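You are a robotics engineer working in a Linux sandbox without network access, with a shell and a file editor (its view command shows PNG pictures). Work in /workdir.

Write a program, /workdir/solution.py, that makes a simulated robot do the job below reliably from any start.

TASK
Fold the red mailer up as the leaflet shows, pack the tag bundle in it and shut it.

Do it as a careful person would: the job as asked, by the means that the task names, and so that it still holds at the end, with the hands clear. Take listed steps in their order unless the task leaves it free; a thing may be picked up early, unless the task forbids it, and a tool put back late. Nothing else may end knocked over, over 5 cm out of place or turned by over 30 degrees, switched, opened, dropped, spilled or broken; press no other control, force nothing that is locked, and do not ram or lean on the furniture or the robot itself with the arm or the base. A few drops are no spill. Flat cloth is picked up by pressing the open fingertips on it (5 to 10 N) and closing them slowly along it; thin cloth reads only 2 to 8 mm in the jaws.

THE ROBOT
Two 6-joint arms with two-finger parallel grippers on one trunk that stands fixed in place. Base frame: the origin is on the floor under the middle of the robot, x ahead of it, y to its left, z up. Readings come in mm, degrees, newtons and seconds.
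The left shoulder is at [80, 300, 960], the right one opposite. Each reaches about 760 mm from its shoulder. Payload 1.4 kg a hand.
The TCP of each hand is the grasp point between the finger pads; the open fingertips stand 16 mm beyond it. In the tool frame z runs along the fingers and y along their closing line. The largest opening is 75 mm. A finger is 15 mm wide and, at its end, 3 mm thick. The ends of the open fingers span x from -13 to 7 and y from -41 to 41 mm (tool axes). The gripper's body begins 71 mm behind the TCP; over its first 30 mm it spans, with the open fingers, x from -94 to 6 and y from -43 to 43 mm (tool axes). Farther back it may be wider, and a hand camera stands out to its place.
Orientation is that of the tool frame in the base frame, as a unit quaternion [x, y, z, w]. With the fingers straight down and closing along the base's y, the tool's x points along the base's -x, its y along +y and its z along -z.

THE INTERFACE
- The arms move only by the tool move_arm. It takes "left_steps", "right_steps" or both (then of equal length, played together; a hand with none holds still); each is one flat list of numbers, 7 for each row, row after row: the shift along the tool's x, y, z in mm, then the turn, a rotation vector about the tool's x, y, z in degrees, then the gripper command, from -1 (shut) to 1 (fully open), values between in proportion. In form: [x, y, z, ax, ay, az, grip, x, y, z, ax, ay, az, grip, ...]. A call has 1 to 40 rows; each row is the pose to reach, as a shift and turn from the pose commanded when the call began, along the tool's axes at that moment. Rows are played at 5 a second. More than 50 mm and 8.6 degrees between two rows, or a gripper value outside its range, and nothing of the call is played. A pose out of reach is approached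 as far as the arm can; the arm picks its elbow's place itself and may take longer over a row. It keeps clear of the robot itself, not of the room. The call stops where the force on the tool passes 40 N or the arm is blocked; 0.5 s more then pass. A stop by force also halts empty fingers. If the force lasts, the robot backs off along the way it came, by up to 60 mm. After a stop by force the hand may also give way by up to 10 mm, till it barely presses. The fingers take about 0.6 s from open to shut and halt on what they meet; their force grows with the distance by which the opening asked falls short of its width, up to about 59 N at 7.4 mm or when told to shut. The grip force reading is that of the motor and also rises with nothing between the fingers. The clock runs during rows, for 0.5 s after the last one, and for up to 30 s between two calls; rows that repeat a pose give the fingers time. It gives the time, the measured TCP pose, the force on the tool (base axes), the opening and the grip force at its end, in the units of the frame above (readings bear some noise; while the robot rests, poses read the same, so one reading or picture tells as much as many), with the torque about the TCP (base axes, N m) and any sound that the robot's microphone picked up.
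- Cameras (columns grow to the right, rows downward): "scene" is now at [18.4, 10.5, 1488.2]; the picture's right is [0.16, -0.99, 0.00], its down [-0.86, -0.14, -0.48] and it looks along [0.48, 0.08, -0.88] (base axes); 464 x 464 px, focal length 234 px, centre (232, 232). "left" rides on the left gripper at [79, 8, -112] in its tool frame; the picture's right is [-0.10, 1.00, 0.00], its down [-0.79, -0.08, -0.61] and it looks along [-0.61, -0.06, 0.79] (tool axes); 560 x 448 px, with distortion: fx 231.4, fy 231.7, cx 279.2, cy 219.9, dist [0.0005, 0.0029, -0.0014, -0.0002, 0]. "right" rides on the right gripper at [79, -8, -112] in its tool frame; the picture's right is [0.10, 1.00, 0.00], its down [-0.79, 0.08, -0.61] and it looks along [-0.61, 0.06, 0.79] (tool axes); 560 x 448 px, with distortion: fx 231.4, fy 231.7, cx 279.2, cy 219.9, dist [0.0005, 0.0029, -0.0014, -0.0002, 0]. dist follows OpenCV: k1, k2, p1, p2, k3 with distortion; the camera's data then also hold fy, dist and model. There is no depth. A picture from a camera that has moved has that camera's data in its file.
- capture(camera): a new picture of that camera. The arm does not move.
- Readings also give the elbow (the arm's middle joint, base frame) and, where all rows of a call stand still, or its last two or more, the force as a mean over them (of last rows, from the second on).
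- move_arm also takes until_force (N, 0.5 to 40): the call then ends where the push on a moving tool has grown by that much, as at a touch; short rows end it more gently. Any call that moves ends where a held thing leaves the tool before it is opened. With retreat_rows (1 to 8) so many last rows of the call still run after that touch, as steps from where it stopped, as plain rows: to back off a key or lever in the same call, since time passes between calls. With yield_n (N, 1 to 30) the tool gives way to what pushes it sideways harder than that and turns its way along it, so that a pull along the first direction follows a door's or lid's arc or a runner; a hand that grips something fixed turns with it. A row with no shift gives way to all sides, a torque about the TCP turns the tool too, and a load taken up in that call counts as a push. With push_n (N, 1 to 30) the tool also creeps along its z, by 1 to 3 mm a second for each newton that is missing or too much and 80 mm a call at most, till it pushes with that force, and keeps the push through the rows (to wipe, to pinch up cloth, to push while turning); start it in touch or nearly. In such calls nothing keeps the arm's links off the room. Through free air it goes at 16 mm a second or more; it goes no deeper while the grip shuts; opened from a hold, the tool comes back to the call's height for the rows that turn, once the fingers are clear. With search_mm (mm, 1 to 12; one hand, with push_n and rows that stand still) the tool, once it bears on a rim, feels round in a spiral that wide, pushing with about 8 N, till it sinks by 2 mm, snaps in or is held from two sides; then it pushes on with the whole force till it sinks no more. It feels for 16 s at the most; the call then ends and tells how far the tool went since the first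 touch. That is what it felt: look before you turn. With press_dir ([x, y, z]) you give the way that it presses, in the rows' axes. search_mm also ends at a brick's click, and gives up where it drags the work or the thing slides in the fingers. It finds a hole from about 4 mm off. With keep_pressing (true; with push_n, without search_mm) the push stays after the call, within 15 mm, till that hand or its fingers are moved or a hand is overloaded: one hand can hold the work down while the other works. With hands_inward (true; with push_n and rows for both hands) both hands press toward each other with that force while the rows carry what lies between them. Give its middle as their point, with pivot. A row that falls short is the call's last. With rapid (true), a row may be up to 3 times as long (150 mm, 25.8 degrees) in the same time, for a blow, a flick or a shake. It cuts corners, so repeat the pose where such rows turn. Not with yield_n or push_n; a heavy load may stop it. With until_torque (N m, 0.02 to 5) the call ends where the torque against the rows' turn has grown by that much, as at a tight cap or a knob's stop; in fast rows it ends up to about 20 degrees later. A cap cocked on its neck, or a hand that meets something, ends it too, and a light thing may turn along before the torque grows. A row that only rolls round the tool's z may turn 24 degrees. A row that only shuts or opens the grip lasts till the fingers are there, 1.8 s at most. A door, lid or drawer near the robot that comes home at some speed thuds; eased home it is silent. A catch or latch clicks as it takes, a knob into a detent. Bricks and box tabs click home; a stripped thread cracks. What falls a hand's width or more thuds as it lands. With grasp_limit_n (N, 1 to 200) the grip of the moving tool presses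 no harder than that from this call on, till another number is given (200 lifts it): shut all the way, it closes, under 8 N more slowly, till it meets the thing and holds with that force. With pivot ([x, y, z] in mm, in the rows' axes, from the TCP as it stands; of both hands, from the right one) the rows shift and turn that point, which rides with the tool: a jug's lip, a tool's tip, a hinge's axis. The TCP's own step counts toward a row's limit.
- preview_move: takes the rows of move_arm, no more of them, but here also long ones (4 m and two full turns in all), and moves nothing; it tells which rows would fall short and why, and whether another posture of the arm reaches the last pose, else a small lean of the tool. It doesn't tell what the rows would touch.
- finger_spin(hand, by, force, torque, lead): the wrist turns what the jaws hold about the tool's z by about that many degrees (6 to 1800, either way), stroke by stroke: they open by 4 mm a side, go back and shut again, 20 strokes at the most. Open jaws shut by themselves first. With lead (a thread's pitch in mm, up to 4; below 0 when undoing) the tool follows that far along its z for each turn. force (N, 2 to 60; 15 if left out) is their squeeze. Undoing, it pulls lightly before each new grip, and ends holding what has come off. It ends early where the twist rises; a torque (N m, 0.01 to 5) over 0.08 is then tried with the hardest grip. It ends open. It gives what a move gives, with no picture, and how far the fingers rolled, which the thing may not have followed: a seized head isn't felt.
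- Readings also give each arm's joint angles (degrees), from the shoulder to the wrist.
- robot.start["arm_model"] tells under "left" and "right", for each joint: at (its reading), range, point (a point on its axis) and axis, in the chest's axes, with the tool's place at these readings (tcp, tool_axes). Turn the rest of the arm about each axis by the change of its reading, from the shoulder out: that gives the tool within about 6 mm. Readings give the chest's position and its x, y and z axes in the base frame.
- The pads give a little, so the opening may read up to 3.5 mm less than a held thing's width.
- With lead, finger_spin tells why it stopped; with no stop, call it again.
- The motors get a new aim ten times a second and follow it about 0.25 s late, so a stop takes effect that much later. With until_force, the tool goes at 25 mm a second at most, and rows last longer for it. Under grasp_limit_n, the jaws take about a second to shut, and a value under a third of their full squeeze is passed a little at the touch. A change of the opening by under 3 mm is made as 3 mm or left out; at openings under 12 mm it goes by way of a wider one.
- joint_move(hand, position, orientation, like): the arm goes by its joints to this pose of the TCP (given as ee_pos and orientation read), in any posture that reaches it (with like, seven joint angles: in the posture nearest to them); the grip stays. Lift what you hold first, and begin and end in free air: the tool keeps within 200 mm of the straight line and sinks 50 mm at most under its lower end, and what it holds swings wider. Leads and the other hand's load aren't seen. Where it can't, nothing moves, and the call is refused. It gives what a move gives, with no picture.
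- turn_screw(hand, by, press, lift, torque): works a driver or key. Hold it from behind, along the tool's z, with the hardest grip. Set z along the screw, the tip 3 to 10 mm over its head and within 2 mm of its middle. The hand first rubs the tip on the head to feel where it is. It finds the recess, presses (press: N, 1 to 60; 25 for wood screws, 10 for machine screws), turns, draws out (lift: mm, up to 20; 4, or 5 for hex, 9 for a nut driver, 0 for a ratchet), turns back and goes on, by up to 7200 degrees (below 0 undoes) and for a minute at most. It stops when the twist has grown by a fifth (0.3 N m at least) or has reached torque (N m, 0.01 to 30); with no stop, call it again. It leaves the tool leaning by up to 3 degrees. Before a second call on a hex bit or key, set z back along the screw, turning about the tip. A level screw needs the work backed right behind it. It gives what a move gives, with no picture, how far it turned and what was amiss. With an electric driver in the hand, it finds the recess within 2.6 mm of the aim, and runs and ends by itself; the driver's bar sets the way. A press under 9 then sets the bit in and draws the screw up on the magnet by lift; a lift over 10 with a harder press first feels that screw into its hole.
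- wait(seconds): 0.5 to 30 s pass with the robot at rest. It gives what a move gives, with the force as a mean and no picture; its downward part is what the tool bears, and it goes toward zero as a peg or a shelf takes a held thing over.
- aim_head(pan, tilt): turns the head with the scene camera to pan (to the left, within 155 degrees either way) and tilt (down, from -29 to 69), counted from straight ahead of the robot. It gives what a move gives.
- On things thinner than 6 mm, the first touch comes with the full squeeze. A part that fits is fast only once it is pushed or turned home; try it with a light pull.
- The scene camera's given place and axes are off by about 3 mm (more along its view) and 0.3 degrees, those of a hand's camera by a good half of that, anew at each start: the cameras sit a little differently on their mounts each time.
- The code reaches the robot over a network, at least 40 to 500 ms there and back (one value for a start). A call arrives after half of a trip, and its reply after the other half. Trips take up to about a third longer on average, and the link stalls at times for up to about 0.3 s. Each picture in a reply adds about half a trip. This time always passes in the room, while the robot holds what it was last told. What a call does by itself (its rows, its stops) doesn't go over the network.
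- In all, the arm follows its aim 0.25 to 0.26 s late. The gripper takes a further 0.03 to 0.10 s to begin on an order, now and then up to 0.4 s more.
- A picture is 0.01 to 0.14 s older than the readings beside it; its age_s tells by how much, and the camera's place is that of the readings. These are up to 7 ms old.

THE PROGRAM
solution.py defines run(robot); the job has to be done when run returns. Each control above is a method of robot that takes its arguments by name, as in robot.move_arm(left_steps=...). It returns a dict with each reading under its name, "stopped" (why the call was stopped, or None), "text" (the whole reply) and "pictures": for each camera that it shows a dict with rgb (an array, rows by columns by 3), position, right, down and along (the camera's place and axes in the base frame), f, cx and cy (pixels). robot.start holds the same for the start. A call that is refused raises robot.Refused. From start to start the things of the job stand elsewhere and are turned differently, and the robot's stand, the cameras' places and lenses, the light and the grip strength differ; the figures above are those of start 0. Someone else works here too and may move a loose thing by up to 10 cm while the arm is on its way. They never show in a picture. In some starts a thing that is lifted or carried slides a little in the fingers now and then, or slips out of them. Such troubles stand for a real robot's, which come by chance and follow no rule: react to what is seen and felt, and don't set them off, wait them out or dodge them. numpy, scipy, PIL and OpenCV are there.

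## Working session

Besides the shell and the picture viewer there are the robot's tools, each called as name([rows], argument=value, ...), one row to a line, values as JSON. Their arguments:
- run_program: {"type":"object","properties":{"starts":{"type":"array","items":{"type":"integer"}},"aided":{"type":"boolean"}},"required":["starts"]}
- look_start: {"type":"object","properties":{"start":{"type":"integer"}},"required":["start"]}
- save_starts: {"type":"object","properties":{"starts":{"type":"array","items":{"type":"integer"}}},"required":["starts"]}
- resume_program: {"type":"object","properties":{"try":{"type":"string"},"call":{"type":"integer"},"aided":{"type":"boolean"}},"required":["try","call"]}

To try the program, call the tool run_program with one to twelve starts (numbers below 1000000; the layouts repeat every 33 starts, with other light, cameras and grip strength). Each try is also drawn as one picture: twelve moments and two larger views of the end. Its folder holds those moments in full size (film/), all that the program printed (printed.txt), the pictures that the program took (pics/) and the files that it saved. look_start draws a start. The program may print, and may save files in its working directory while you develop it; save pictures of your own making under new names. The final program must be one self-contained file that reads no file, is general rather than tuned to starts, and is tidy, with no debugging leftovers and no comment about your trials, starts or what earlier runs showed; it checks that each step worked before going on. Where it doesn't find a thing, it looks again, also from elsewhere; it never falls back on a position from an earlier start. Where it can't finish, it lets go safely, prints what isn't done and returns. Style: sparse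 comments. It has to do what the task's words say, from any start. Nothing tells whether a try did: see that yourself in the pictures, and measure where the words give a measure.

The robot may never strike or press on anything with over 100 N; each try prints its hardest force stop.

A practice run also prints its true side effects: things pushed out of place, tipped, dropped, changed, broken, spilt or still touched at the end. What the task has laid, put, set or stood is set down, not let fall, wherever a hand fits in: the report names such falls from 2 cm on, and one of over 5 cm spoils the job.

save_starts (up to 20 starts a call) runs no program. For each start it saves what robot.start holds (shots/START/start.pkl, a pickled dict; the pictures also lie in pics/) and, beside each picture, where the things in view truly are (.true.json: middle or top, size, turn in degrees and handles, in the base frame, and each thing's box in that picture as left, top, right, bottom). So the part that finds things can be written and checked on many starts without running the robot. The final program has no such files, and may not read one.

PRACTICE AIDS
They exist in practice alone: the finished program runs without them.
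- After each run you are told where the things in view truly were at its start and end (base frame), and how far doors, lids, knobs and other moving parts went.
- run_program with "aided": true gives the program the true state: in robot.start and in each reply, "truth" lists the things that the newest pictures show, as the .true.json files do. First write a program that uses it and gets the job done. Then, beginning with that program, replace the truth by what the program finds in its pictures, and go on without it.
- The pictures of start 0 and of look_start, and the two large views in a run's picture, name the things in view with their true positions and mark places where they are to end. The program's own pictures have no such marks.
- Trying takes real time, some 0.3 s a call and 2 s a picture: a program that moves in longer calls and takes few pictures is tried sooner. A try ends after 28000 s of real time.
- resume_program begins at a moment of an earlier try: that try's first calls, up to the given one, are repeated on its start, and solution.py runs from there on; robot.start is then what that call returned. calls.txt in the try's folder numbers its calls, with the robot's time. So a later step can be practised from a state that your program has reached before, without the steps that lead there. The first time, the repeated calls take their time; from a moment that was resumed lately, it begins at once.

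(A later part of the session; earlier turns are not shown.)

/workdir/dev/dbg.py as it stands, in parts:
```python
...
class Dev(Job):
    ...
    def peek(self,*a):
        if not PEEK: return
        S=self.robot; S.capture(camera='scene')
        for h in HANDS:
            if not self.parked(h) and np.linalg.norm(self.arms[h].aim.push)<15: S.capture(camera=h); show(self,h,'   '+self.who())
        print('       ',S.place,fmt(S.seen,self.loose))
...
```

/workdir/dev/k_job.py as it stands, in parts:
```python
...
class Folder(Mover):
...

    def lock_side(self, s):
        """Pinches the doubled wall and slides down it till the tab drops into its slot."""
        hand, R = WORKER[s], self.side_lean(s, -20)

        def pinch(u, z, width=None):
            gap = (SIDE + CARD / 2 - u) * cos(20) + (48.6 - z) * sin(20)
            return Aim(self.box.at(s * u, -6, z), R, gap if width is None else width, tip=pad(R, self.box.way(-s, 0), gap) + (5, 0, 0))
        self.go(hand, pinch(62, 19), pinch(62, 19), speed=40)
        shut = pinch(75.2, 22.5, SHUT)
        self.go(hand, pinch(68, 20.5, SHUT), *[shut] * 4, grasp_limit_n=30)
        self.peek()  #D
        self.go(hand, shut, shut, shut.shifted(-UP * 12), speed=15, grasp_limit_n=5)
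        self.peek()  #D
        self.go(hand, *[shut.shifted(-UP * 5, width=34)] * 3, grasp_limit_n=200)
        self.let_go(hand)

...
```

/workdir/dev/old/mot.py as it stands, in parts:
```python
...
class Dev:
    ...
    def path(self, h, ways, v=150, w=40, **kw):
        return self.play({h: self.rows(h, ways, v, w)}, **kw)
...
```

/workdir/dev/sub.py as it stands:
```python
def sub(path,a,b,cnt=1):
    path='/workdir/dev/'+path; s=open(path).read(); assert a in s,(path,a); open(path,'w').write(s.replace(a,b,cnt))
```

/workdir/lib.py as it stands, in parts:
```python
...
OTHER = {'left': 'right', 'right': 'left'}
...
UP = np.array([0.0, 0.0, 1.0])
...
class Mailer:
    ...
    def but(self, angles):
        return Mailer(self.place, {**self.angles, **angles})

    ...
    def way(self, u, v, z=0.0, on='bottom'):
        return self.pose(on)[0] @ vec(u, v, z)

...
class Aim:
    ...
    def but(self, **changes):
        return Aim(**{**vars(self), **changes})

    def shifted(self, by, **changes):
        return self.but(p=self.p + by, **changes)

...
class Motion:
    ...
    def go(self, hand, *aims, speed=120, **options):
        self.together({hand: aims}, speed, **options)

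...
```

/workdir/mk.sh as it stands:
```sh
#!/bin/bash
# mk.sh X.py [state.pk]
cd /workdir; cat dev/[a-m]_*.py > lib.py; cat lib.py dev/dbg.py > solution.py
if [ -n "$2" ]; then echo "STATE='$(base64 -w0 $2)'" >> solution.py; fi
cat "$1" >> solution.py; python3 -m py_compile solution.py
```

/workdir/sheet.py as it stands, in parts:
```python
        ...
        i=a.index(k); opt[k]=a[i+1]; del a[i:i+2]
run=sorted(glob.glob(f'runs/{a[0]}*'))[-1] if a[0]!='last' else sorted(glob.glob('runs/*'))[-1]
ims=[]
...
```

```bash
cd /workdir && for s in 2 3 18; do echo "#### $s"; sed -n '/== 3/,$p' runs/086_start$s/out.txt | cut -c1-200; done
```

```text
#### 2
== 3 left ears call 140 t=267 cpu=14
 143 hold sr [409. 101. -90.] e[ 0.8 -0.7 -0.2] 0.94/505 front=69 back=66 lid=-14
 147 ears sr [409. 102. -90.] e[ 0.9  0.2 -0.1] 0.95/458 front=69 back=66 lid=-13
 154 ears slr [408. 102. -90.] e[0.3 0.3 0.1] 0.80/402 front=53 back=68 lid=-17 Lfe=89/93
 161 ears slr [409. 102. -90.] e[0.4 0.2 0.2] 0.82/522 front=53 back=51 lid=-15 Lfe=90 Lbe=89
 165 attempt s [409. 102. -90.] e[ 1.4 -0.6  0.3] 0.92/309 front=54? back=50? lid=-14? Lfe=95 Lbe=92
== 4 right ears call 165 t=316 cpu=15
 168 hold sl [408. 102. -90.] e[-0.2 -0.7 -0.2] 0.78/343 front=56 back=50 lid=-15 Lfe=95 Lbe=92
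 172 ears sl [410. 102. -90.] e[ 1.5 -0.2 -0.1] 0.87/338 front=54 back=51 lid=-15 Lfe=95 Lbe=92
 179 ears slr [410. 102. -90.] e[ 1.4 -0.4 -0.1] 0.91/450 front=56 back=49 lid=-13 Lfe=95 Lbe=92 Rfe=90
 186 ears slr [410. 102. -90.] e[ 1.6 -0.5 -0.2] 0.92/535 front=56 back=51 lid=-14 Lfe=95 Lbe=92 Rfe=87 Rbe=91
 190 attempt s [410. 102. -90.] e[1.1 0.5 0. ] 0.95/353 front=57? back=50? lid=-13? Lfe=95 Lbe=92 Rfe=88? Rbe=89?
== 5 right side wall call 190 t=363 cpu=17
 193 steady sl [409. 102. -90.] e[ 0.4 -0.1  0. ] 0.94/418 front=56 back=52 lid=-15 Lfe=95 Lbe=92 Ro=-0? Rt=-2? Ri=3? Rfe=89 Rbe=92
 197 steady sl [410. 102. -90.] e[ 0.6 -0.1 -0.1] 0.91/361 front=91 back=91 lid=-17 Lfe=95/102 Lbe=92/99 Ro=0 Rt=-1? Ri=1? Rfe=92 Rbe=92
 204 lift_side slr [411. 104. -90.] e[ 1.5 -1.5 -0.2] 0.96/476 front=91 back=92 lid=-17 Lfe=94/108 Lbe=112/106 Ro=-1 Rt=17 Ri=2 Rfe=98/90 Rbe=93
209    roll_side r at[53.  -7.2 19.8] err[-7.5 -1.2 -1.3] push[ 2.2  1.2 -4.3] F[-5.4  3.  -1.3] w41.9
        [410. 105. -90.] front=91 back=92 lid=-18 Lfe=108 Lbe=106 Ro=90 Rt=70 Ri=77 Rfe=90 Rbe=93
213    lock_side r at[73.2 -6.4 24.3] err[-2.  -0.4  1.8] push[ 1.1  1.1 -2.6] F[-0.5  0.6 -2. ] w12.4
        [410. 105. -90.] front=91 back=92 lid=-18 Lfe=108 Lbe=107 Ro=90 Rt=59 Ri=121 Rfe=90 Rbe=90
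216    lock_side r at[75.4 -5.4 22.1] err[ 0.2  0.6 11.6] push[  1.8   3.7 -13.8] F[ -4.2   4.9 -11.7] w13.7
        [410. 105. -90.] front=91 back=92 lid=-18 Lfe=108 Lbe=107 Ro=90 Rt=59 Ri=120 Rfe=90 Rbe=90
 222 steady slr [410. 106. -90.] e[ 0.4 -0.1 -0.1] 0.94/358 front=92 back=92 lid=-17 Lfe=99/108 Lbe=109 Ro=88 Rt=90/52 Ri=90/95 Rfe=90 Rbe=90
 227 steady slr [410. 105. -90.] e[ 0.8 -0.3 -0. ] 0.94/315 front=91 back=92 lid=-17 Lfe=100/109 Lbe=109 Ro=87 Rt=91/83 Ri=90/58 Rfe=90? Rbe=90?
Trouble: a side wall's tab didn't click
    228 side:1693 < attempt:1847 [ 19.2  68.7  58.7  42.   76.7 187.3  74.1  11.5 230.9]

== end call 228 t=418 cpu=19
#### 3
== 3 left ears call 154 t=325 cpu=14
 157 hold sr [408.  73. -90.] e[-0.3 -0.6 -0. ] 0.91/495 front=67 back=63 lid=-15
 161 ears sr [409.  74. -90.] e[ 0.4  0.4 -0. ] 0.91/456 front=68 back=63 lid=-16
 168 ears slr [408.  74. -90.] e[-0.1  0.4  0.2] 0.76/435 front=53 back=64 lid=-17 Lfe=88
 175 ears slr [409.  75. -90.] e[0.2 0.8 0.2] 0.77/493 front=53 back=54 lid=-17 Lfe=89 Lbe=89
 179 attempt s [409.  74. -90.] e[-0.3  0.1 -0.2] 0.88/295 front=54? back=54? lid=-18? Lfe=91 Lbe=91?
== 4 right ears call 179 t=380 cpu=15
 182 hold sl [408.  74. -90.] e[-0.5 -0.4  0.1] 0.76/414 front=56 back=53 lid=-15 Lfe=91 Lbe=90
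 186 ears sl [409.  74. -90.] e[ 0.4 -0.4  0.1] 0.84/413 front=53 back=53 lid=-17 Lfe=92 Lbe=91
 193 ears slr [410.  73. -90.] e[ 1.5 -1.  -0. ] 0.83/490 front=54 back=53 lid=-16 Lfe=92 Lbe=90 Rfe=92
 200 ears slr [410.  73. -90.] e[ 1.4 -1.  -0. ] 0.87/592 front=55 back=52 lid=-16 Lfe=91 Lbe=90 Rfe=92 Rbe=93
 204 attempt s [411.  73. -90.] e[0.5 0.4 0. ] 0.90/328 front=55? back=53? lid=-17? Lfe=97/92 Lbe=91? Rfe=94? Rbe=91?
== 5 right side wall call 204 t=433 cpu=17
 207 steady sl [411.  73. -90.] e[1.  0.1 0.2] 0.91/421 front=54 back=53 lid=-17 Lfe=100/92 Lbe=91 Ro=-1? Rt=-2? Ri=3? Rfe=92 Rbe=90
 211 steady sl [411.  73. -90.] e[0.5 0.2 0.2] 0.94/399 front=93 back=88 lid=-19 Lfe=100/95 Lbe=91 Ro=-1 Rt=-1? Ri=2? Rfe=103/91 Rbe=92
 218 lift_side slr [411.  72. -90.] e[ 0.9 -0.9 -0.1] 0.96/544 front=93 back=88 lid=-18 Lfe=100/95 Lbe=99/92 Ro=-1 Rt=23 Ri=4 Rfe=105/91 Rbe=99/90
223    roll_side r at[53.8 -7.1 20.7] err[-6.7 -1.1 -0.4] push[ 2.   0.7 -6.4] F[-1.6 -0.  -1.9] w42.3
        [414.  72. -90.] front=92 back=88 lid=-19 Lfe=94 Lbe=91 Ro=90 Rt=70 Ri=75 Rfe=91 Rbe=90
227    lock_side r at[73.  -5.4 25.1] err[-2.2  0.6  2.6] push[ 0.2  1.1 -2.8] F[-3.2  3.  -3.5] w12.0
        [414.  73. -90.] front=92 back=88 lid=-19 Lfe=94 Lbe=90 Ro=90 Rt=66 Ri=114 Rfe=90 Rbe=90
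230    lock_side r at[76.1 -3.7 22.7] err[ 0.9  2.3 12.2] push[  1.6   4.1 -15.5] F[  2.2   1.9 -13.7] w13.5
        [414.  73. -90.] front=92 back=88 lid=-19 Lfe=93 Lbe=90 Ro=90 Rt=66 Ri=114 Rfe=90 Rbe=90
 236 steady slr [411.  73. -90.] e[ 0.7 -0.7  0.1] 0.94/456 front=92 back=88 lid=-18 Lfe=103/93 Lbe=97/90 Ro=87 Rt=90/50 Ri=90/83 Rfe=90 Rbe=90
 241 steady slr [411.  73. -90.] e[ 0.2 -0.4  0.1] 0.91/389 front=92 back=88 lid=-18 Lfe=99/93 Lbe=87 Ro=86 Rt=92/80 Ri=90/45 Rfe=90? Rbe=90
Trouble: a side wall's tab didn't click
    242 side:1693 < attempt:1847 [ 23.1  60.4  60.   45.6  71.4 181.1  68.9  13.2 216.6]

== end call 242 t=496 cpu=19
#### 18
== 3 left ears call 154 t=257 cpu=13
 157 hold sr [427.  76. -90.] e[ 0.5 -0.9 -0.3] 0.94/429 front=67 back=62 lid=-16
 161 ears sr [426.  76. -89.] e[-0.  -0.6 -0.2] 0.93/409 front=69 back=62 lid=-16
 168 ears slr [426.  77. -90.] e[-0.8  0.3 -0.3] 0.87/452 front=55 back=60 lid=-11/-16 Lfe=87/92
 175 ears slr [426.  77. -90.] e[-0.4  0.3 -0.3] 0.86/500 front=55 back=51 lid=-18 Lfe=86/92 Lbe=88
 179 attempt s [427.  77. -89.] e[ 0.3 -0.3 -0.2] 0.97/316 front=55? back=50? lid=-16? Lfe=92 Lbe=89?
== 4 right ears call 179 t=303 cpu=15
 182 hold sl [426.  76. -89.] e[-0.7 -1.1 -0.2] 0.82/438 front=56 back=49 lid=-15 Lfe=92 Lbe=87
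 186 ears sl [427.  77. -90.] e[ 0.9 -0.7 -0.3] 0.89/425 front=55 back=49 lid=-15 Lfe=92 Lbe=87
 193 ears slr [427.  77. -90.] e[ 0.8 -0.8 -0.3] 0.93/500 front=57 back=49 lid=-15 Lfe=92 Lbe=87 Rfe=92
 200 ears slr [427.  77. -90.] e[ 0.6 -0.4 -0.2] 0.93/620 front=58 back=48 lid=-15 Lfe=92 Lbe=87 Rfe=92 Rbe=92
 204 attempt s [427.  76. -90.] e[ 0.   0.  -0.3] 0.96/342 front=57? back=49? lid=-16? Lfe=92 Lbe=88? Rfe=88? Rbe=91?
== 5 right side wall call 204 t=347 cpu=17
 207 steady sl [428.  77. -90.] e[ 0.7  0.3 -0.3] 0.93/438 front=57 back=50 lid=-16 Lfe=92 Lbe=88 Ro=-0? Rt=1? Ri=-0? Rfe=90 Rbe=91
 211 steady sl [427.  78. -89.] e[-0.1  0.8 -0.1] 0.90/383 front=86 back=91 lid=-18 Lfe=92 Lbe=88 Ro=1 Rt=2? Ri=-3? Rfe=84/91 Rbe=91
 218 lift_side slr [428.  76. -90.] e[ 0.7 -1.5 -0.3] 0.93/497 front=86 back=91 lid=-18 Lfe=91/95 Lbe=102/91 Ro=-1 Rt=19 Ri=5 Rfe=94 Rbe=103/91
223    roll_side r at[54.6 -8.5 18.5] err[-5.8 -2.5 -2.6] push[ 1.9  0.7 -3.4] F[-4.8  5.9 -2.1] w41.6
        [428.  75. -90.] front=84 back=92 lid=-19 Lfe=96 Lbe=91 Ro=90 Rt=98 Ri=50 Rfe=90 Rbe=91
227    lock_side r at[73.8 -6.8 23.4] err[-1.4 -0.8  0.9] push[ 0.3  1.  -0.8] F[ 2.9 -2.7 -3.1] w12.5
        [428.  75. -89.] front=84 back=92 lid=-19 Lfe=96 Lbe=92 Ro=90 Rt=68 Ri=112 Rfe=90 Rbe=90
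230    lock_side r at[75.7 -5.8 20.6] err[ 0.5  0.2 10.1] push[  1.2   4.  -13. ] F[ -2.9   4.9 -13.2] w14.7
        [428.  75. -89.] front=84 back=92 lid=-19 Lfe=96 Lbe=92 Ro=90 Rt=88 Ri=93 Rfe=90 Rbe=90
 236 steady slr [426.  78. -89.] e[-1.4  0.8 -0.1] 0.86/419 front=86 back=92 lid=-19 Lfe=107/96 Lbe=102/92 Ro=90 Rt=90 Ri=90 Rfe=94/90 Rbe=90
 241 steady slr [427.  77. -90.] e[-0.6 -0.1 -0.4] 0.85/334 front=86 back=91 lid=-18? Lfe=104/96 Lbe=99/92 Ro=90 Rt=90/94 Ri=90 Rfe=100/90 Rbe=90
Trouble: a side wall's tab didn't click
    242 side:1693 < attempt:1847 [ 24.1  61.5  62.5  46.8  80.8 187.8  61.3  13.8 302.4]

== end call 242 t=397 cpu=19
```

```bash
cd /workdir && for s in 13; do echo "#### $s"; sed -n '/== 7/,$p' runs/086_start$s/out.txt | cut -c1-200; done; for s in 5 22; do echo "#### $s"; tail -12 runs/086_start$s/out.txt | cut -c1-200; done
```

```text
#### 13
== 7 packing the tag bundle call 296 t=484 cpu=21
   297 bundle [ 557.  -153.  -124.5] 0.78 [-0.8  1.3  0.5] ([564.0, -153.0, 751.0], 0)
   299 bundle [ 558. -156. -123.] 0.91 [ 0.2 -1.7  2. ] ([564.0, -153.0, 751.0], 0)
 304 carry_bundle sr [413.  76. -90.] e[ 0.5 -0.2  0.6] 0.89/416 lid=-7
 309 pack s [417.  75. -85.] e[ 0.5  0.4 -0.2] 0.99/335 lid=-8?
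   310 bundle [416.   74.  -88.5] 0.76 [1.2 0.3 1.5] ([421.0, 75.0, 753.0], 0)
== 8 right wing call 310 t=511 cpu=23
 313 steady sl [418.  75. -85.] e[1.1 0.7 0.2] 0.99/360 lid=-8 Rfe=101/89 Rw=-1?
 317 steady sl [418.  75. -85.] e[1.9 1.1 0.1] 0.94/374 lid=-8 Rfe=101/89 Rw=-1?
323    wing r at[102.3  -3.5 105.5] err[-0.1  2.4 -0.4] push[ 3.6 -5.2  7.3] F[ 1.9 -3.6  1.8] w16.5
        [423.  76. -85.] Rw=55
327    wing r at[53.4 43.7 98. ] err[ 3.3  3.2 -1.9] push[-1.1 -0.5  0.7] F[-1.7  6.8 -0.9] w9.5
        [423.  76. -85.] lid=9 Rw=55
 332 attempt s [408.  72. -93.] e[ 2.5  0.5 -0.3] 0.96/333 lid=7? Li=90/83 Rw=56?
 335 steady sl [406.  72. -93.] e[0.6 0.5 0.1] 0.94/380 lid=7 Lt=90/96 Li=90/83 Rfe=101/89 Rw=55
 339 steady sl [407.  72. -93.] e[1.3 0.1 0. ] 0.93/347 lid=7 Li=90/83 Rfe=101/89 Rw=55
344    wing r at[ 50.   42.5 100.2] err[-0.1  2.1  0.3] push[ 0.2 -0.3  0.3] F[-2.9  3.8 -0.2] w8.6
        [412.  73. -93.] lid=10 Rw=54
 349 attempt s [ 397.   72. -100.] e[2.9 1.  0.2] 0.94/303 lid=6? Li=90/83 Rw=55?
 352 centre_box sl [ 395.   72. -100.] e[0.9 1.2 0.4] 0.88/271 lid=7 Li=90/83 Rfe=101/89 Rw=56
   ! 353 ['the left forearm leant on something, up to 5 N']
 358 centre_box s [409.  72. -91.] e[ 0.8  0.5 -0.2] 0.96/317 lid=6? Li=90/83 Rw=55?
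 361 steady sl [409.  73. -91.] e[1.1 0.7 0.4] 0.95/376 lid=6 Lt=90/96 Li=90/83 Rfe=101/89 Rw=55
 365 steady sl [409.  73. -91.] e[1.2 0.6 0.2] 0.96/312 lid=5 Li=90/83 Rfe=101/89 Rw=55
370    wing r at[50.6 42.2 99.9] err[ 0.5  1.8 -0. ] push[ 0.1 -1.1 -0.3] F[ 0.6 -2.7 -0.6] w9.5
        [413.  73. -92.] lid=10 Rw=54
 375 attempt s [398.  71. -99.] e[2.7 0.4 0.1] 0.95/306 lid=7? Li=90/83 Rw=55?
 378 steady sl [396.  71. -99.] e[0.6 0.2 0.3] 0.96/348 lid=7 Lt=90/96 Li=90/83 Rfe=101/89 Rw=56
 382 steady sl [397.  71. -99.] e[1.6 0.7 0.1] 0.94/347 lid=7 Li=90/83 Rfe=101/89 Rw=56?
387    wing r at[ 51.1  42.3 100.3] err[1.  1.8 0.4] push[-2.2 -0.1 -0.6] F[-2.9  2.7 -0.9] w5.7
        [402.  72. -99.] lid=9 Rw=55
 392 attempt s [ 386.   71. -108.] e[ 2.7 -1.4 -0.1] 0.89/319 lid=10? Lt=90/97 Li=90/82 Rw=88?
== 9 left wing call 392 t=656 cpu=27
 395 centre_box sl [ 384.   72. -107.] e[ 0.8 -0.3  0.3] 0.87/321 lid=8 Lt=90/97 Li=90/82 Rfe=101/89 Rw=88/54
   ! 396 ['the left forearm leant on something, up to 6 N']
 401 centre_box s [410.  75. -91.] e[2.  0.4 0.1] 0.94/329 lid=6? Lt=90/97 Li=90/82 Rw=80?
 404 steady sr [ 390.  104. -102.] e[ 0.8 -0.5  0.4] 0.90/517 lid=4 Lt=90/97 Li=90/82 Lw=-3 Rfe=101/89 Rw=80/62
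Trouble: the mailer has been moved
    404 confirm:932 < steady:1428 < wing:1718 < attempt:1847 [ 20.3 481.7 365.2 386.8 151.2 223.5  74.1  -2.7 224.7]

== end call 404 t=681 cpu=28
#### 5
 407 fold_tuck slr [431. 100. -89.] e[-0.2 -0.9 -0.2] 0.92/518 lid=-6 tuck=47 Lw=83/88 Rw=91
411    lid l at[-12.7  -3.4 113.3] err[-0.7  7.1  3.1] push[ 0.9 -2.5 -5.6] F[ 2.1  3.1 -2.6] w31.5
        [429. 103. -89.] lid=16 tuck=117 Lw=88 Rw=101
415    lid l at[-12.  -38.9  46.6] err[-0.  -1.   3.4] push[  2.2  17.2 -20.7] F[ 0.1  0.3 -3.2] w31.9
416    lid r at[121.1   5.4  83.9] err[ 0.2  1.3 -3.3] push[ 1.8 -0.3  1.2] F[ 0.9 -1.3  1.2] w23.9
        [430. 103. -88.] lid=71 tuck=113 Lw=88 Rw=89
420    lid l at[-12.7 -15.1  46.6] err[-0.7  2.4  1.2] push[  0.2  -1.  -11.8] F[ 0.   1.2 -9.6] w55.5
421    lid r at[120.8   5.5  84.4] err[-0.1  1.5 -2.8] push[1.6 0.1 1.2] F[ 0.5 -1.3  1.6] w23.9
        [419. 105. -85.] lid=91 tuck=88 Lw=89 Rw=89
 426 attempt s [423. 101. -85.] e[ 7.8 -0.7  4.5] 0.90/281 lid=91? tuck=88? Lw=83/89 Rw=91?
The mailer is packed and shut.
== end call 426 t=778 cpu=42
#### 22
 380 fold_tuck slr [422. 108. -87.] e[-0.2 -0.6 -0.1] 0.89/509 lid=-4 tuck=46 Lw=83/87 Rw=86
384    lid l at[-10.7   4.2 111.7] err[ 1.3 14.7  1.6] push[ 0.9 -3.4 -3.3] F[-0.  -2.5 -4.4] w32.2
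        [429. 106. -87.] lid=9 tuck=124 Lw=87 Rw=86
388    lid l at[-11.2 -37.7  46.5] err[0.8 0.2 3.3] push[  2.5  13.6 -14.9] F[ 0.2 -1.9 -2.8] w32.2
389    lid r at[123.3  -3.4  82.2] err[ 0.2  0.9 -5. ] push[2.2 1.2 2.9] F[ 0.2 -0.6  1.4] w24.4
        [424. 107. -84.] lid=69 tuck=125 Lw=88 Rw=88
393    lid l at[-11.8 -14.3  46.1] err[0.2 3.3 0.7] push[  0.4  -1.2 -10.6] F[ -0.9  -1.7 -12.4] w55.4
394    lid r at[124.1  -4.1  82.5] err[ 1.   0.2 -4.6] push[1.1 0.9 2.2] F[ 1.2 -4.5  1.3] w24.4
        [418. 108. -84.] lid=91 tuck=88 Lw=89 Rw=89
 399 attempt s [414. 109. -84.] e[10.  -0.5  5.5] 0.91/282 lid=91? tuck=88? Lw=83/89 Rw=86?
The mailer is packed and shut.
== end call 399 t=676 cpu=29
```

```bash
cd /workdir && for r in 086_start5 086_start13 086_start22 081_start0 081_start1 081_start20 081_start12; do echo "#### $r"; grep -A1 'roll_side\|lock_side' runs/$r/out.txt | grep -v '^--' | paste - - | sed 's/ push\[[^]]*\]//; s/\[4[0-9][0-9]\.[^]]*\]//; s/lid=[-0-9]* //; s/  */ /g' | cut -c1-190; done
```

```text
#### 086_start5
280 roll_side r at[55.4 -6.1 19.8] err[-5.1 -0.1 -1.3] F[-5.9 4. -1.8] w42.2	 front=87 back=89 Lfe=103 Lbe=101 Ro=89 Rt=100 Ri=47 Rfe=89 Rbe=89
284 lock_side r at[73.4 -4.7 25.2] err[-1.8 1.3 2.7] F[ 4.2 -2.2 -3.7] w12.2	 front=87 back=89 Lfe=104 Lbe=102 Ro=90 Rt=71 Ri=110 Rfe=90 Rbe=90
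287 lock_side r at[74.5 -4.3 24.3] err[-0.7 1.7 13.8] F[ -1.5 3.7 -13. ] w13.3	 front=87 back=89 Lfe=104 Lbe=102 Ro=90 Rt=85 Ri=95 Rfe=90 Rbe=90
322 roll_side l at[-57.4 -7.5 19.7] err[ 3.1 -1.5 -1.3] F[ 1.8 3.9 -2.3] w42.6	 Lo=90 Lt=101 Li=46 Lfe=92 Lbe=91
326 lock_side l at[-74.9 -4.8 25.5] err[0.3 1.2 3. ] F[-0.6 0.3 -3.2] w12.2	 Lo=90 Lt=67 Li=113 Lfe=90 Lbe=90
329 lock_side l at[-76.9 -3.2 19.6] err[-1.7 2.8 9.1] F[ -1.3 3.5 -13.8] w14.8	 Lo=90 Lt=88 Li=93 Lfe=90 Lbe=90
#### 086_start13
241 roll_side r at[55.2 -6.5 20. ] err[-5.3 -0.5 -1.1] F[-5. 4.1 -2. ] w43.7	 front=86 back=89 Lfe=102 Lbe=102 Ro=90 Rt=103 Ri=43 Rfe=90 Rbe=90
245 lock_side r at[73.3 -4. 24.3] err[-1.9 2. 1.8] F[ 3.5 -1.6 -3.5] w11.9	 front=86 back=89 Lfe=102 Lbe=102 Ro=90 Rt=67 Ri=113 Rfe=90 Rbe=90
248 lock_side r at[74.9 -3.6 22.7] err[-0.3 2.4 12.2] F[ -2.1 5.2 -12.7] w13.5	 front=86 back=89 Lfe=102 Lbe=102 Ro=90 Rt=83 Ri=98 Rfe=90 Rbe=90
283 roll_side l at[-55.1 -8.5 18.4] err[ 5.3 -2.5 -2.7] F[ 1.7 3.5 -2.7] w41.9	 Lo=89 Lt=100 Li=47 Lfe=89 Lbe=89
287 lock_side l at[-73.1 -5. 23.8] err[2.1 1. 1.3] F[-1.3 -1.4 -3.8] w12.4	 Lo=90 Lt=67 Li=113 Lfe=90 Lbe=90
290 lock_side l at[-76. -3.7 19.8] err[-0.8 2.3 9.3] F[ -2.1 5. -15.3] w14.6	 Lo=90 Lt=88 Li=93 Lfe=90 Lbe=90
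#### 086_start22
256 roll_side r at[52.9 -7.3 17.4] err[-7.5 -1.3 -3.7] F[ 2.8 -1.8 -0.7] w41.8	 front=88 back=88 Lfe=92 Lbe=87 Ro=90 Rt=103 Ri=44 Rfe=92 Rbe=91
260 lock_side r at[73.1 -6.3 23.7] err[-2.1 -0.3 1.2] F[ 3.5 -2.9 -2.5] w12.8	 front=88 back=88 Lfe=92 Lbe=87 Ro=90 Rt=74 Ri=107 Rfe=90 Rbe=90
263 lock_side r at[75. -5.7 21.5] err[-0.2 0.3 11. ] F[ 4.8 0.4 -11.8] w14.2	 front=88 back=88 Lfe=92 Lbe=87 Ro=90 Rt=88 Ri=93 Rfe=90 Rbe=90
288 roll_side l at[-56.2 -7.2 20.7] err[ 4.3 -1.2 -0.3] F[ 1.4 2.2 -3.4] w42.0	 Lo=90 Lt=102 Li=45 Lfe=91 Lbe=89
292 lock_side l at[-74.8 -4.4 24.9] err[0.4 1.6 2.4] F[ 0.5 2.5 -6.5] w12.2	 Lo=90 Lt=68 Li=112 Lfe=90 Lbe=90
295 lock_side l at[-76.6 -2.2 18.8] err[-1.4 3.8 8.3] F[ -1.1 4.3 -13.8] w15.1	 Lo=90 Lt=88 Li=92 Lfe=90 Lbe=90
#### 081_start0
220 roll_side r at[55.3 -6.5 19.9] err[-5.2 -0.5 -1.2] F[-4. 3.6 -1.8] w41.3	 front=89 back=91 Lfe=101 Lbe=98 Ro=90 Rt=102 Ri=44 Rfe=90 Rbe=90
224 lock_side r at[74.6 -3.9 25.4] err[-0.6 2.1 2.9] F[ 3. -1.5 -3.1] w12.1	 front=89 back=90 Lfe=101 Lbe=98 Ro=90 Rt=70 Ri=111 Rfe=90 Rbe=90
227 lock_side r at[76.4 -3.7 23.8] err[ 1.2 2.3 13.3] F[ -0.3 4.8 -14. ] w13.4	 front=90 back=91 Lfe=101 Lbe=98 Ro=90 Rt=86 Ri=94 Rfe=90 Rbe=90
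262 roll_side l at[-55.1 -7.5 18.8] err[ 5.4 -1.5 -2.3] F[ 1.9 2.9 -1.4] w41.7	 Lo=90 Lt=103 Li=43 Lfe=92 Lbe=90
266 lock_side l at[-75.5 -5.5 23.9] err[-0.3 0.5 1.4] F[ 2.6 1.9 -3.3] w12.9	 Lo=90 Lt=67 Li=113 Lfe=90 Lbe=90
269 lock_side l at[-78.2 -4.7 20. ] err[-3. 1.3 9.5] F[ -2.5 5.6 -18.4] w15.0	 Lo=90 Lt=89 Li=92 Lfe=90 Lbe=90
#### 081_start1
239 roll_side r at[53.5 -8.4 17.6] err[-6.9 -2.4 -3.5] F[-5. 4. -2.4] w41.8	 front=91 back=90 Lfe=96 Lbe=92 Ro=91 Rt=103 Ri=43 Rfe=91 Rbe=93
243 lock_side r at[74.6 -6.5 24.5] err[-0.6 -0.5 2. ] F[ 3.3 -1.5 -3.2] w12.5	 front=91 back=90 Lfe=96 Lbe=93 Ro=90 Rt=71 Ri=109 Rfe=90 Rbe=90
246 lock_side r at[76.5 -5.4 21.4] err[ 1.3 0.6 10.9] F[ 1.6 2.4 -10.3] w14.5	 front=91 back=90 Lfe=97 Lbe=93 Ro=90 Rt=88 Ri=93 Rfe=90 Rbe=90
271 roll_side l at[-55.6 -7.3 20.3] err[ 4.9 -1.3 -0.8] F[ 2.2 3.3 -2.4] w44.4	 Lo=90 Lt=103 Li=43 Lfe=92 Lbe=90
275 lock_side l at[-75.2 -4.2 25. ] err[0. 1.8 2.5] F[-1.6 -1. -7.6] w12.1	 Lo=90 Lt=67 Li=113 Lfe=90 Lbe=90
278 lock_side l at[-77.5 -2.5 19.4] err[-2.3 3.5 8.9] F[ -2.3 4.2 -15.9] w15.2	 Lo=90 Lt=88 Li=92 Lfe=90 Lbe=90
#### 081_start20
245 roll_side r at[53.3 -7.5 19.1] err[-7.2 -1.5 -1.9] F[ 0.3 -0.3 -1.8] w43.8	 front=86 back=90 Lfe=100 Lbe=100 Ro=90 Rt=102 Ri=46 Rfe=90 Rbe=93
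249 lock_side r at[74.1 -5.1 24.2] err[-1.1 0.9 1.7] F[-3. 3.5 -4.1] w11.9	 front=86 back=90 Lfe=101 Lbe=101 Ro=90 Rt=66 Ri=114 Rfe=90 Rbe=90
252 lock_side r at[75.7 -4.4 22.7] err[ 0.5 1.6 12.2] F[ -1.4 3.8 -12.8] w13.8	 front=86 back=90 Lfe=102 Lbe=101 Ro=90 Rt=86 Ri=94 Rfe=90 Rbe=90
287 roll_side l at[-55.3 -7. 18.6] err[ 5.1 -1. -2.5] F[ 2.3 4. -1.6] w42.0	 Lo=89 Lt=100 Li=46 Lfe=90 Lbe=91
291 lock_side l at[-74.9 -5.4 23.3] err[0.3 0.6 0.8] F[ 1.2 3.2 -4.1] w12.6	 Lo=90 Lt=67 Li=113 Lfe=90 Lbe=90
294 lock_side l at[-77.1 -4.9 21.4] err[-1.9 1.1 10.9] F[ -0.4 4.4 -14.8] w14.8	 Lo=90 Lt=88 Li=93 Lfe=90 Lbe=90
#### 081_start12
231 roll_side r at[54.5 -8. 18.9] err[-5.9 -2. -2.1] F[-4.5 3.8 -1.8] w43.6	 front=88 back=90 Lfe=95 Lbe=91 Ro=90 Rt=103 Ri=42 Rfe=90 Rbe=90
235 lock_side r at[73.9 -4.5 23.3] err[-1.3 1.5 0.8] F[ 2.1 -0.6 -1.9] w12.2	 front=88 back=90 Lfe=95 Lbe=91 Ro=90 Rt=68 Ri=112 Rfe=90 Rbe=90
238 lock_side r at[76. -4. 21.3] err[ 0.8 2. 10.8] F[ 2. 3.3 -11.3] w14.4	 front=88 back=90 Lfe=95 Lbe=91 Ro=90 Rt=87 Ri=93 Rfe=90 Rbe=90
263 roll_side l at[-55.6 -8.1 17.8] err[ 4.9 -2.1 -3.3] F[ 1.1 0.5 -0.9] w41.8	 Lo=90 Lt=103 Li=44 Lfe=90 Lbe=90
267 lock_side l at[-74.2 -5.1 22.1] err[ 1. 0.9 -0.4] F[-0.1 0.6 -3.6] w12.6	 Lo=90 Lt=68 Li=113 Lfe=90 Lbe=90
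270 lock_side l at[-76.7 -4. 18.2] err[-1.5 2. 7.7] F[ -1.5 5. -16.2] w15.1	 Lo=90 Lt=88 Li=92 Lfe=90 Lbe=90
```

```bash
cd /workdir && ls runs/086_start2/pics | sed -n '/20[0-9]_/p;/21[0-9]_/p' | grep png | tr '\n' ' '; python3 sheet.py 086_start2 209_right 213_right 216_right 208_scene 212_scene 215_scene -c 3 -s 0.95
```

```text
200_left.png 201_right.png 206_scene.png 207_left.png 208_right.png 212_scene.png 214_scene.png 215_left.png 218_scene.png 219_left.png 
```

```bash
cd /workdir && for s in 2 3 18; do ls runs/086_start$s/pics | grep png | tail -22 | tr '\n' ' '; echo; done; tail -28 runs/086_start2/calls.txt | tr '\n' ';'
```

```text
207_left.png 208_right.png 212_scene.png 214_scene.png 215_left.png 218_scene.png 219_left.png 224_scene.png 225_left.png 226_right.png 230_scene.png 231_right.png 234_scene.png 235_right.png 237_scene.png 238_right.png 242_scene.png 243_left.png 244_right.png 247_scene.png 248_left.png 249_right.png 
224_left.png 225_right.png 229_scene.png 231_scene.png 232_left.png 235_scene.png 236_left.png 241_scene.png 242_left.png 243_right.png 247_scene.png 248_right.png 251_scene.png 252_right.png 254_scene.png 255_right.png 259_scene.png 260_left.png 261_right.png 264_scene.png 265_left.png 266_right.png 
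220_left.png 221_right.png 225_scene.png 227_scene.png 228_left.png 231_scene.png 232_left.png 237_scene.png 238_left.png 239_right.png 243_scene.png 244_right.png 247_scene.png 248_right.png 250_scene.png 251_right.png 255_scene.png 256_left.png 257_right.png 260_scene.png 261_left.png 262_right.png 
201 384.2 s move_arm;202 384.4 s capture;203 384.7 s capture;204 384.9 s capture;205 387.6 s move_arm;206 393.7 s move_arm;207 395.6 s move_arm;208 395.7 s capture;209 396.0 s capture;210 397.2 s move_arm;211 399.1 s move_arm;212 399.2 s capture;213 399.5 s capture;214 402.0 s move_arm;215 402.2 s capture;216 402.4 s capture;217 404.0 s move_arm;218 405.9 s move_arm;219 410.4 s move_arm;220 410.5 s capture;221 410.8 s capture;222 411.1 s capture;223 413.2 s move_arm;224 414.3 s move_arm;225 414.5 s capture;226 414.8 s capture;227 415.1 s capture;228 417.6 s move_arm;
```

```bash
cd /workdir && python3 sheet.py 086_start2 226_right 231_right 235_right 238_right 244_right 243_left -c 3 -s 0.95
```

```text
Traceback (most recent call last):
  File "/workdir/sheet.py", line 25, in <module>
    while len(ims)%c: ims.append(ims[0]*0)
          ~~~~~~~~^~
ZeroDivisionError: integer modulo by zero
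```

View /workdir/v/a.png

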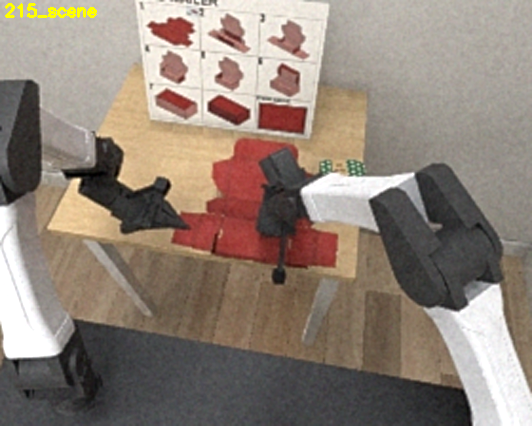

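```bash
cd /workdir && sed -i "s|^run=sorted(glob.glob(f'runs/{a\[0\]}\*'))\[-1\]|run=f'runs/{a[0]}' if os.path.isdir(f'runs/{a[0]}') else sorted(glob.glob(f'runs/{a[0]}*'))[-1]|" sheet.py && python3 sheet.py 086_start2 226_right 231_right 235_right 238_right 244_right 243_left -c 3 -s 0.95
```

```text
(no output)
```

View /workdir/v/a.png

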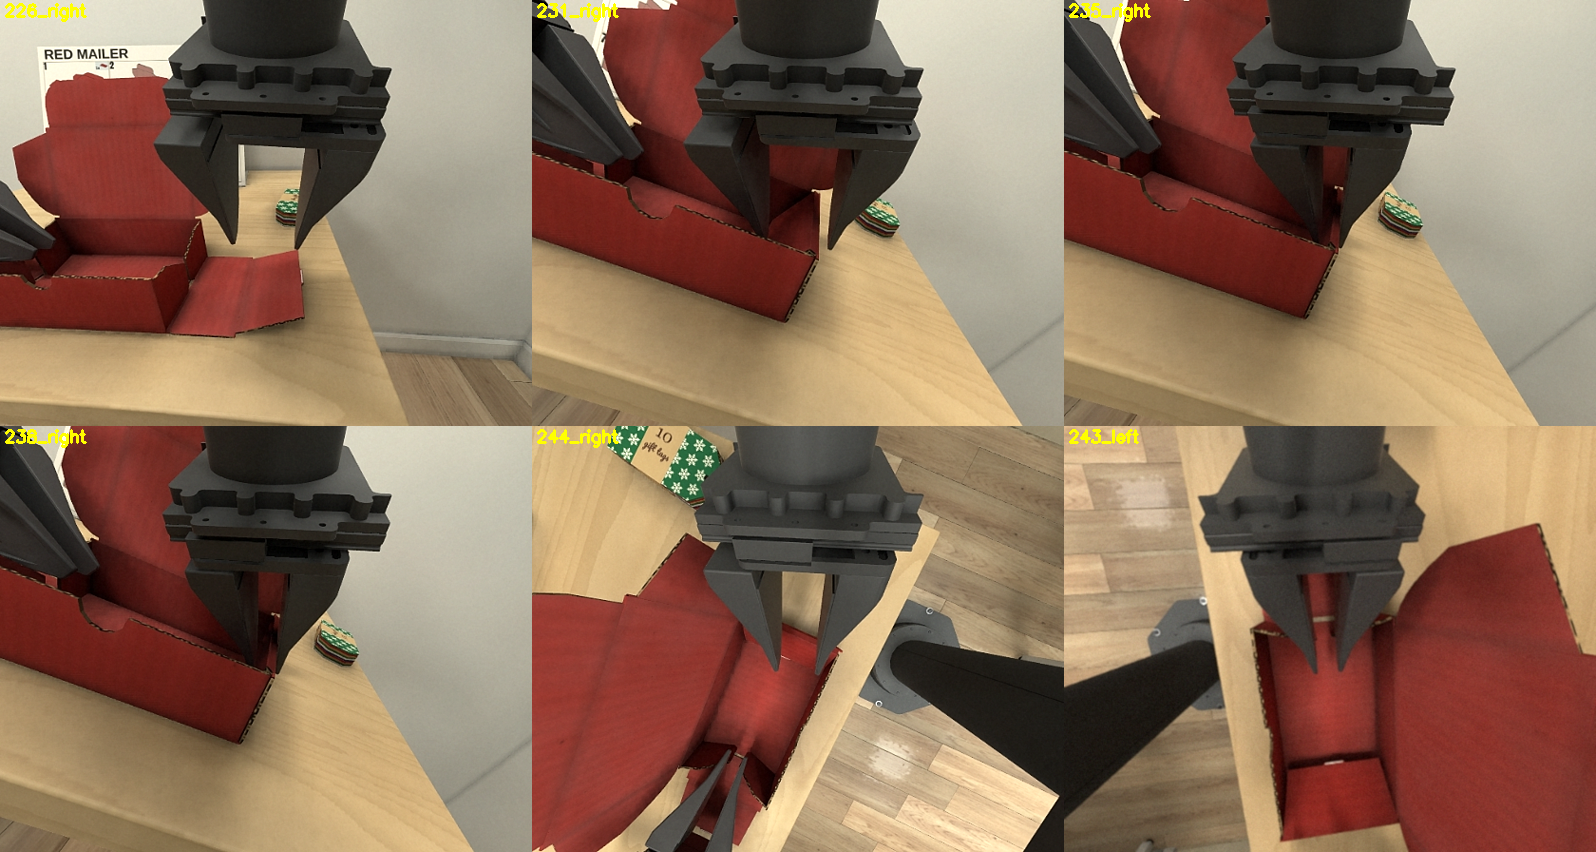

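```bash
cd /workdir && python3 - <<'EOF'
import sys; sys.path.insert(0,'dev')
from sub import sub
sub('k_job.py','''        self.go(hand, shut, shut, shut.shifted(-UP * 12), speed=15, grasp_limit_n=5)
        self.peek()  #D
''','''        self.go(hand, shut, shut, shut.shifted(-UP * 12), speed=15, grasp_limit_n=5)
        self.peek()  #D
        self.rock_walls(OTHER[hand])
''')
sub('k_job.py','''    def lock_side(self, s):''','''    def rock_walls(self, hand):
        """Eases and presses the held walls till the click: the tab only drops while they are square."""
        held = self.arms[hand].aim
        for width, v, force in ((5, 0, 9), (-3, 0, 19), (-3, 4, 19), (-3, -4, 19), (9, 0, 6), (-7, 0, 22), (-7, 6, 22), (-7, -6, 22)):
            if 'click' not in self.heard:
                self.go(hand, *[held.but(width=max(held.width + width, 12.5), push=self.box.way(0, v, -force))] * 3, speed=30)
                self.peek()  #D

    def lock_side(self, s):''')
EOF
cat > dev/x3.py <<'EOF'
USE_TRUTH=False; ONCE=True; STOP=6
EOF
./mk.sh dev/x3.py runs/086_start2/state5.pk
```

```text
(no output)
```

resume_program(try="086_start2", call=190, aided=true)

```text
start 2: the program ran to its end; ended at 438 s after 64 calls; force stops 0; side effects: tag mailer left front ear is still touched; tag mailer left back ear is still touched; picture: runs/087_start2/film.png
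truly, at the start (base frame, mm): red mailer middle [465.0, 103.0, 741.0], turned 27.0 degrees; tag bundle middle [714.0, -44.0, 751.0], turned 168.0 degrees; red mailer inside top [463.0, 106.0, 742.0], turned 27.0 degrees; red mailer left lid wing middle [322.0, 186.0, 741.0], turned to 0.0 degrees (shut 90.0, open 0.0); red mailer left back ear middle [347.0, 119.0, 741.0], turned to 0.0 degrees (shut 90.0, open 0.0); red mailer lid middle [402.0, 226.0, 741.0], turned to -0.0 degrees (shut 90.0, open 0.0); red mailer back wall middle [433.0, 165.0, 741.0], turned to -0.0 degrees (shut 90.0, open 0.0); red mailer tuck flap middle [373.0, 284.0, 741.0], turned to -0.0 degrees (shut 90.0, open 0.0); red mailer left outer wall middle [372.0, 55.0, 741.0], turned to -0.0 degrees (shut 90.0, open 0.0); red mailer left wall top middle [349.0, 44.0, 741.0], turned to -0.0 degrees (shut 90.0, open 0.0); red mailer left inner wall middle [327.0, 32.0, 741.0], turned to -0.0 degrees (shut 90.0, open 0.0); red mailer right lid wing middle [481.0, 268.0, 741.0], turned to 0.0 degrees (shut 90.0, open 0.0); red mailer right back ear middle [521.0, 208.0, 741.0], turned to 0.0 degrees (shut 90.0, open 0.0); red mailer left front ear middle [409.0, -2.0, 741.0], turned to -0.0 degrees (shut 90.0, open 0.0); red mailer front wall middle [497.0, 41.0, 741.0], turned to 0.0 degrees (shut 90.0, open 0.0); red mailer right outer wall middle [558.0, 150.0, 741.0], turned to -0.0 degrees (shut 90.0, open 0.0)
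truly, at the end (base frame, mm): red mailer middle [407.0, 109.0, 741.0], turned -88.0 degrees; tag bundle middle [584.0, -77.0, 751.0], turned 170.0 degrees; red mailer inside top [411.0, 110.0, 742.0], turned -88.0 degrees; red mailer left front ear middle [377.0, 177.0, 762.0], turned to 120.0 degrees (shut 90.0, open 0.0); red mailer left back ear middle [434.0, 179.0, 762.0], turned to 118.5 degrees (shut 90.0, open 0.0); red mailer right lid wing middle [467.0, 22.0, 833.0], turned to 0.0 degrees (shut 90.0, open 0.0); red mailer right wall top middle [410.0, 30.0, 789.0], turned to 72.0 degrees (shut 90.0, open 0.0); red mailer left outer wall middle [404.0, 214.0, 741.0], turned to 1.0 degrees (shut 90.0, open 0.0); red mailer front wall middle [362.0, 108.0, 764.0], turned to 91.8 degrees (shut 90.0, open 0.0); red mailer back wall middle [453.0, 111.0, 765.0], turned to 91.9 degrees (shut 90.0, open 0.0); red mailer left lid wing middle [462.0, 201.0, 833.0], turned to 0.0 degrees (shut 90.0, open 0.0); red mailer right outer wall middle [410.0, 28.0, 765.0], turned to 88.3 degrees (shut 90.0, open 0.0); red mailer right inner wall middle [410.0, 43.0, 770.0], turned to 79.9 degrees (shut 90.0, open 0.0); red mailer left wall top middle [403.0, 240.0, 742.0], turned to 0.0 degrees (shut 90.0, open 0.0); red mailer lid middle [464.0, 111.0, 831.0], turned to -17.4 degrees (shut 90.0, open 0.0); red mailer left inner wall middle [403.0, 265.0, 742.0], turned to -0.0 degrees (shut 90.0, open 0.0)
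truly, parts that move: red mailer left lid wing turns from 90 (shut) to 0 (open) degrees: 0 at the start, 0 to 0.1 on the way, 0 at the end; red mailer left back ear turns from 90 (shut) to 0 (open) degrees: 0 at the start, -7.5 to 118.6 on the way, 118.5 at the end; red mailer lid turns from 90 (shut) to 0 (open) degrees: -0 at the start, -46.2 to 27.7 on the way, -17.4 at the end; red mailer back wall turns from 90 (shut) to 0 (open) degrees: -0 at the start, -0.1 to 141.5 on the way, 91.9 at the end; red mailer tuck flap turns from 90 (shut) to 0 (open) degrees: -0 at the start, -0 to 5.4 on the way, 1.2 at the end; red mailer left outer wall turns from 90 (shut) to 0 (open) degrees: -0 at the start, -0 to 1.1 on the way, 1 at the end; red mailer left wall top turns from 90 (shut) to 0 (open) degrees: -0 at the start, -0 to -0 on the way, 0 at the end; red mailer left inner wall turns from 90 (shut) to 0 (open) degrees: -0 at the start, -0 to -0 on the way, -0 at the end
```

```bash
cd /workdir && ./o | cut -c1-170; ./mk.sh dev/x3.py runs/086_start18/state5.pk
```

```text
runs/087_start2
== 5 right side wall call 190 t=363 cpu=1
 193 steady sl [409. 102. -90.] e[0.1 0.7 0. ] 0.94/415 front=56 back=52 lid=-15 Lfe=95 Lbe=92 Ro=0? Rt=-3? Ri=4? Rfe=89 Rbe=92
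 197 steady sl [410. 102. -90.] e[ 1.  -0.2 -0.1] 0.93/371 front=90 back=91 lid=-17 Lfe=95/102 Lbe=92/100 Ro=-1 Rt=-2? Ri=5? Rfe=95/90 Rbe=94
 204 lift_side slr [410. 104. -90.] e[ 1.5 -1.5 -0. ] 0.94/462 front=91 back=92 lid=-17 Lfe=94/107 Lbe=113/106 Ro=-1 Rt=19 Ri=-0 Rfe=100/90 Rbe=104/93
209    roll_side r at[53.3 -7.1 18.8] err[-7.2 -1.1 -2.3] push[ 1.6  0.7 -2.6] F[-5.8  3.5 -0.6] w41.9
        [410. 106. -90.] front=91 back=92 lid=-18 Lfe=107 Lbe=106 Ro=90 Rt=70 Ri=77 Rfe=90 Rbe=93
213    lock_side r at[73.1 -6.7 24.4] err[-2.1 -0.7  1.9] push[ 1.7  1.  -3.4] F[ 1.8 -0.8 -1.3] w12.2
        [410. 106. -89.] front=91 back=92 lid=-18 Lfe=107 Lbe=106 Ro=90 Rt=58 Ri=122 Rfe=90 Rbe=90
216    lock_side r at[75.7 -4.7 23.3] err[ 0.5  1.3 12.8] push[  1.4   3.4 -15. ] F[  5.6   0.5 -12.7] w13.5
        [410. 106. -89.] front=91 back=92 lid=-18 Lfe=108 Lbe=106 Ro=90 Rt=58 Ri=121 Rfe=90 Rbe=90
219    rock_walls l at[-73.6   0.5  35.9] err[0.8 1.7 1.6] push[-0.5 -0.4 -9.7] F[-3.1  2.4 -7.8] w18.4
220    rock_walls r at[75.4 -4.3 22.3] err[ 0.2  1.7 11.8] push[  1.8   2.7 -14.4] F[ 5.2  1.8 -9.8] w13.8
        [410. 106. -89.] front=88 back=89 lid=-18 Lfe=110 Lbe=109 Ro=90 Rt=60 Ri=120 Rfe=90 Rbe=90
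223    rock_walls r at[75.2 -4.3 21.9] err[-0.   1.7 11.4] push[  2.1   2.7 -14.2] F[ 1.9  2.4 -9.7] w13.8
        [410. 106. -89.] front=92 back=92 lid=-18 Lfe=109 Lbe=108 Ro=90 Rt=64 Ri=116 Rfe=90 Rbe=90
226    rock_walls r at[75.1 -4.1 21.8] err[-0.1  1.9 11.3] push[  2.1   2.5 -14.2] F[  1.6   1.2 -10.6] w13.8
        [410. 106. -89.] front=92 back=92 lid=-18 Lfe=110 Lbe=109 Ro=90 Rt=64 Ri=116 Rfe=90 Rbe=90
229    rock_walls r at[75.1 -4.3 21.7] err[-0.1  1.7 11.2] push[  2.1   2.7 -14. ] F[  1.2   1.9 -10. ] w13.8
        [410. 106. -89.] front=92 back=92 lid=-18 Lfe=110 Lbe=109 Ro=90 Rt=64 Ri=116 Rfe=90 Rbe=90
232    rock_walls l at[-71.4  -0.2  36.8] err[3.1 1.  2.6] push[-4.2 -0.8 -6.2] F[-2.3 -0.1 -3.8] w23.1
233    rock_walls r at[74.8 -3.9 21.4] err[-0.4  2.1 10.9] push[  2.4   2.5 -13.8] F[  0.7   2.  -10.8] w13.8
        [410. 106. -89.] front=84 back=85 lid=-17 Lfe=116 Lbe=115 Ro=90 Rt=64 Ri=116 Rfe=90 Rbe=90
236    rock_walls r at[74.6 -3.8 20.9] err[-0.6  2.2 10.4] push[  2.5   2.3 -13.3] F[ 0.3  1.4 -9.3] w13.9
        [410. 106. -89.] front=90 back=89 lid=-18 Lfe=114 Lbe=112 Ro=90 Rt=67 Ri=113 Rfe=90 Rbe=90
239    rock_walls r at[74.5 -3.7 20.9] err[-0.7  2.3 10.4] push[  2.4   2.3 -13.2] F[-0.7  1.6 -8.9] w13.9
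        [411. 106. -89.] front=90 back=90 lid=-18 Lfe=116 Lbe=114 Ro=90 Rt=67 Ri=113 Rfe=90 Rbe=90
242    rock_walls r at[74.5 -3.8 20.9] err[-0.7  2.2 10.4] push[  2.5   2.3 -13.3] F[ 1.9  2.  -9.8] w13.9
        [411. 106. -89.] front=91 back=90 lid=-18 Lfe=117 Lbe=115 Ro=90 Rt=68 Ri=112 Rfe=90 Rbe=90
 248 steady slr [407. 109. -88.] e[ 0.4 -0.4 -0. ] 0.93/376 front=92 back=92 lid=-16 Lfe=98/120 Lbe=114/118 Ro=89 Rt=90/55 Ri=90/103 Rfe=90 Rbe=90
 253 steady slr [407. 109. -88.] e[ 0.6 -0.6  0. ] 0.94/343 front=92 back=91 lid=-16 Lfe=91/120 Lbe=121 Ro=88 Rt=91/80 Ri=90/74 Rfe=90? Rbe=90?
Trouble: a side wall's tab didn't click
    254 side:1702 < attempt:1856 [ 19.4  75.   59.1  42.3  76.6 187.2  74.1  11.8 230.5]

== end call 254 t=438 cpu=3
```

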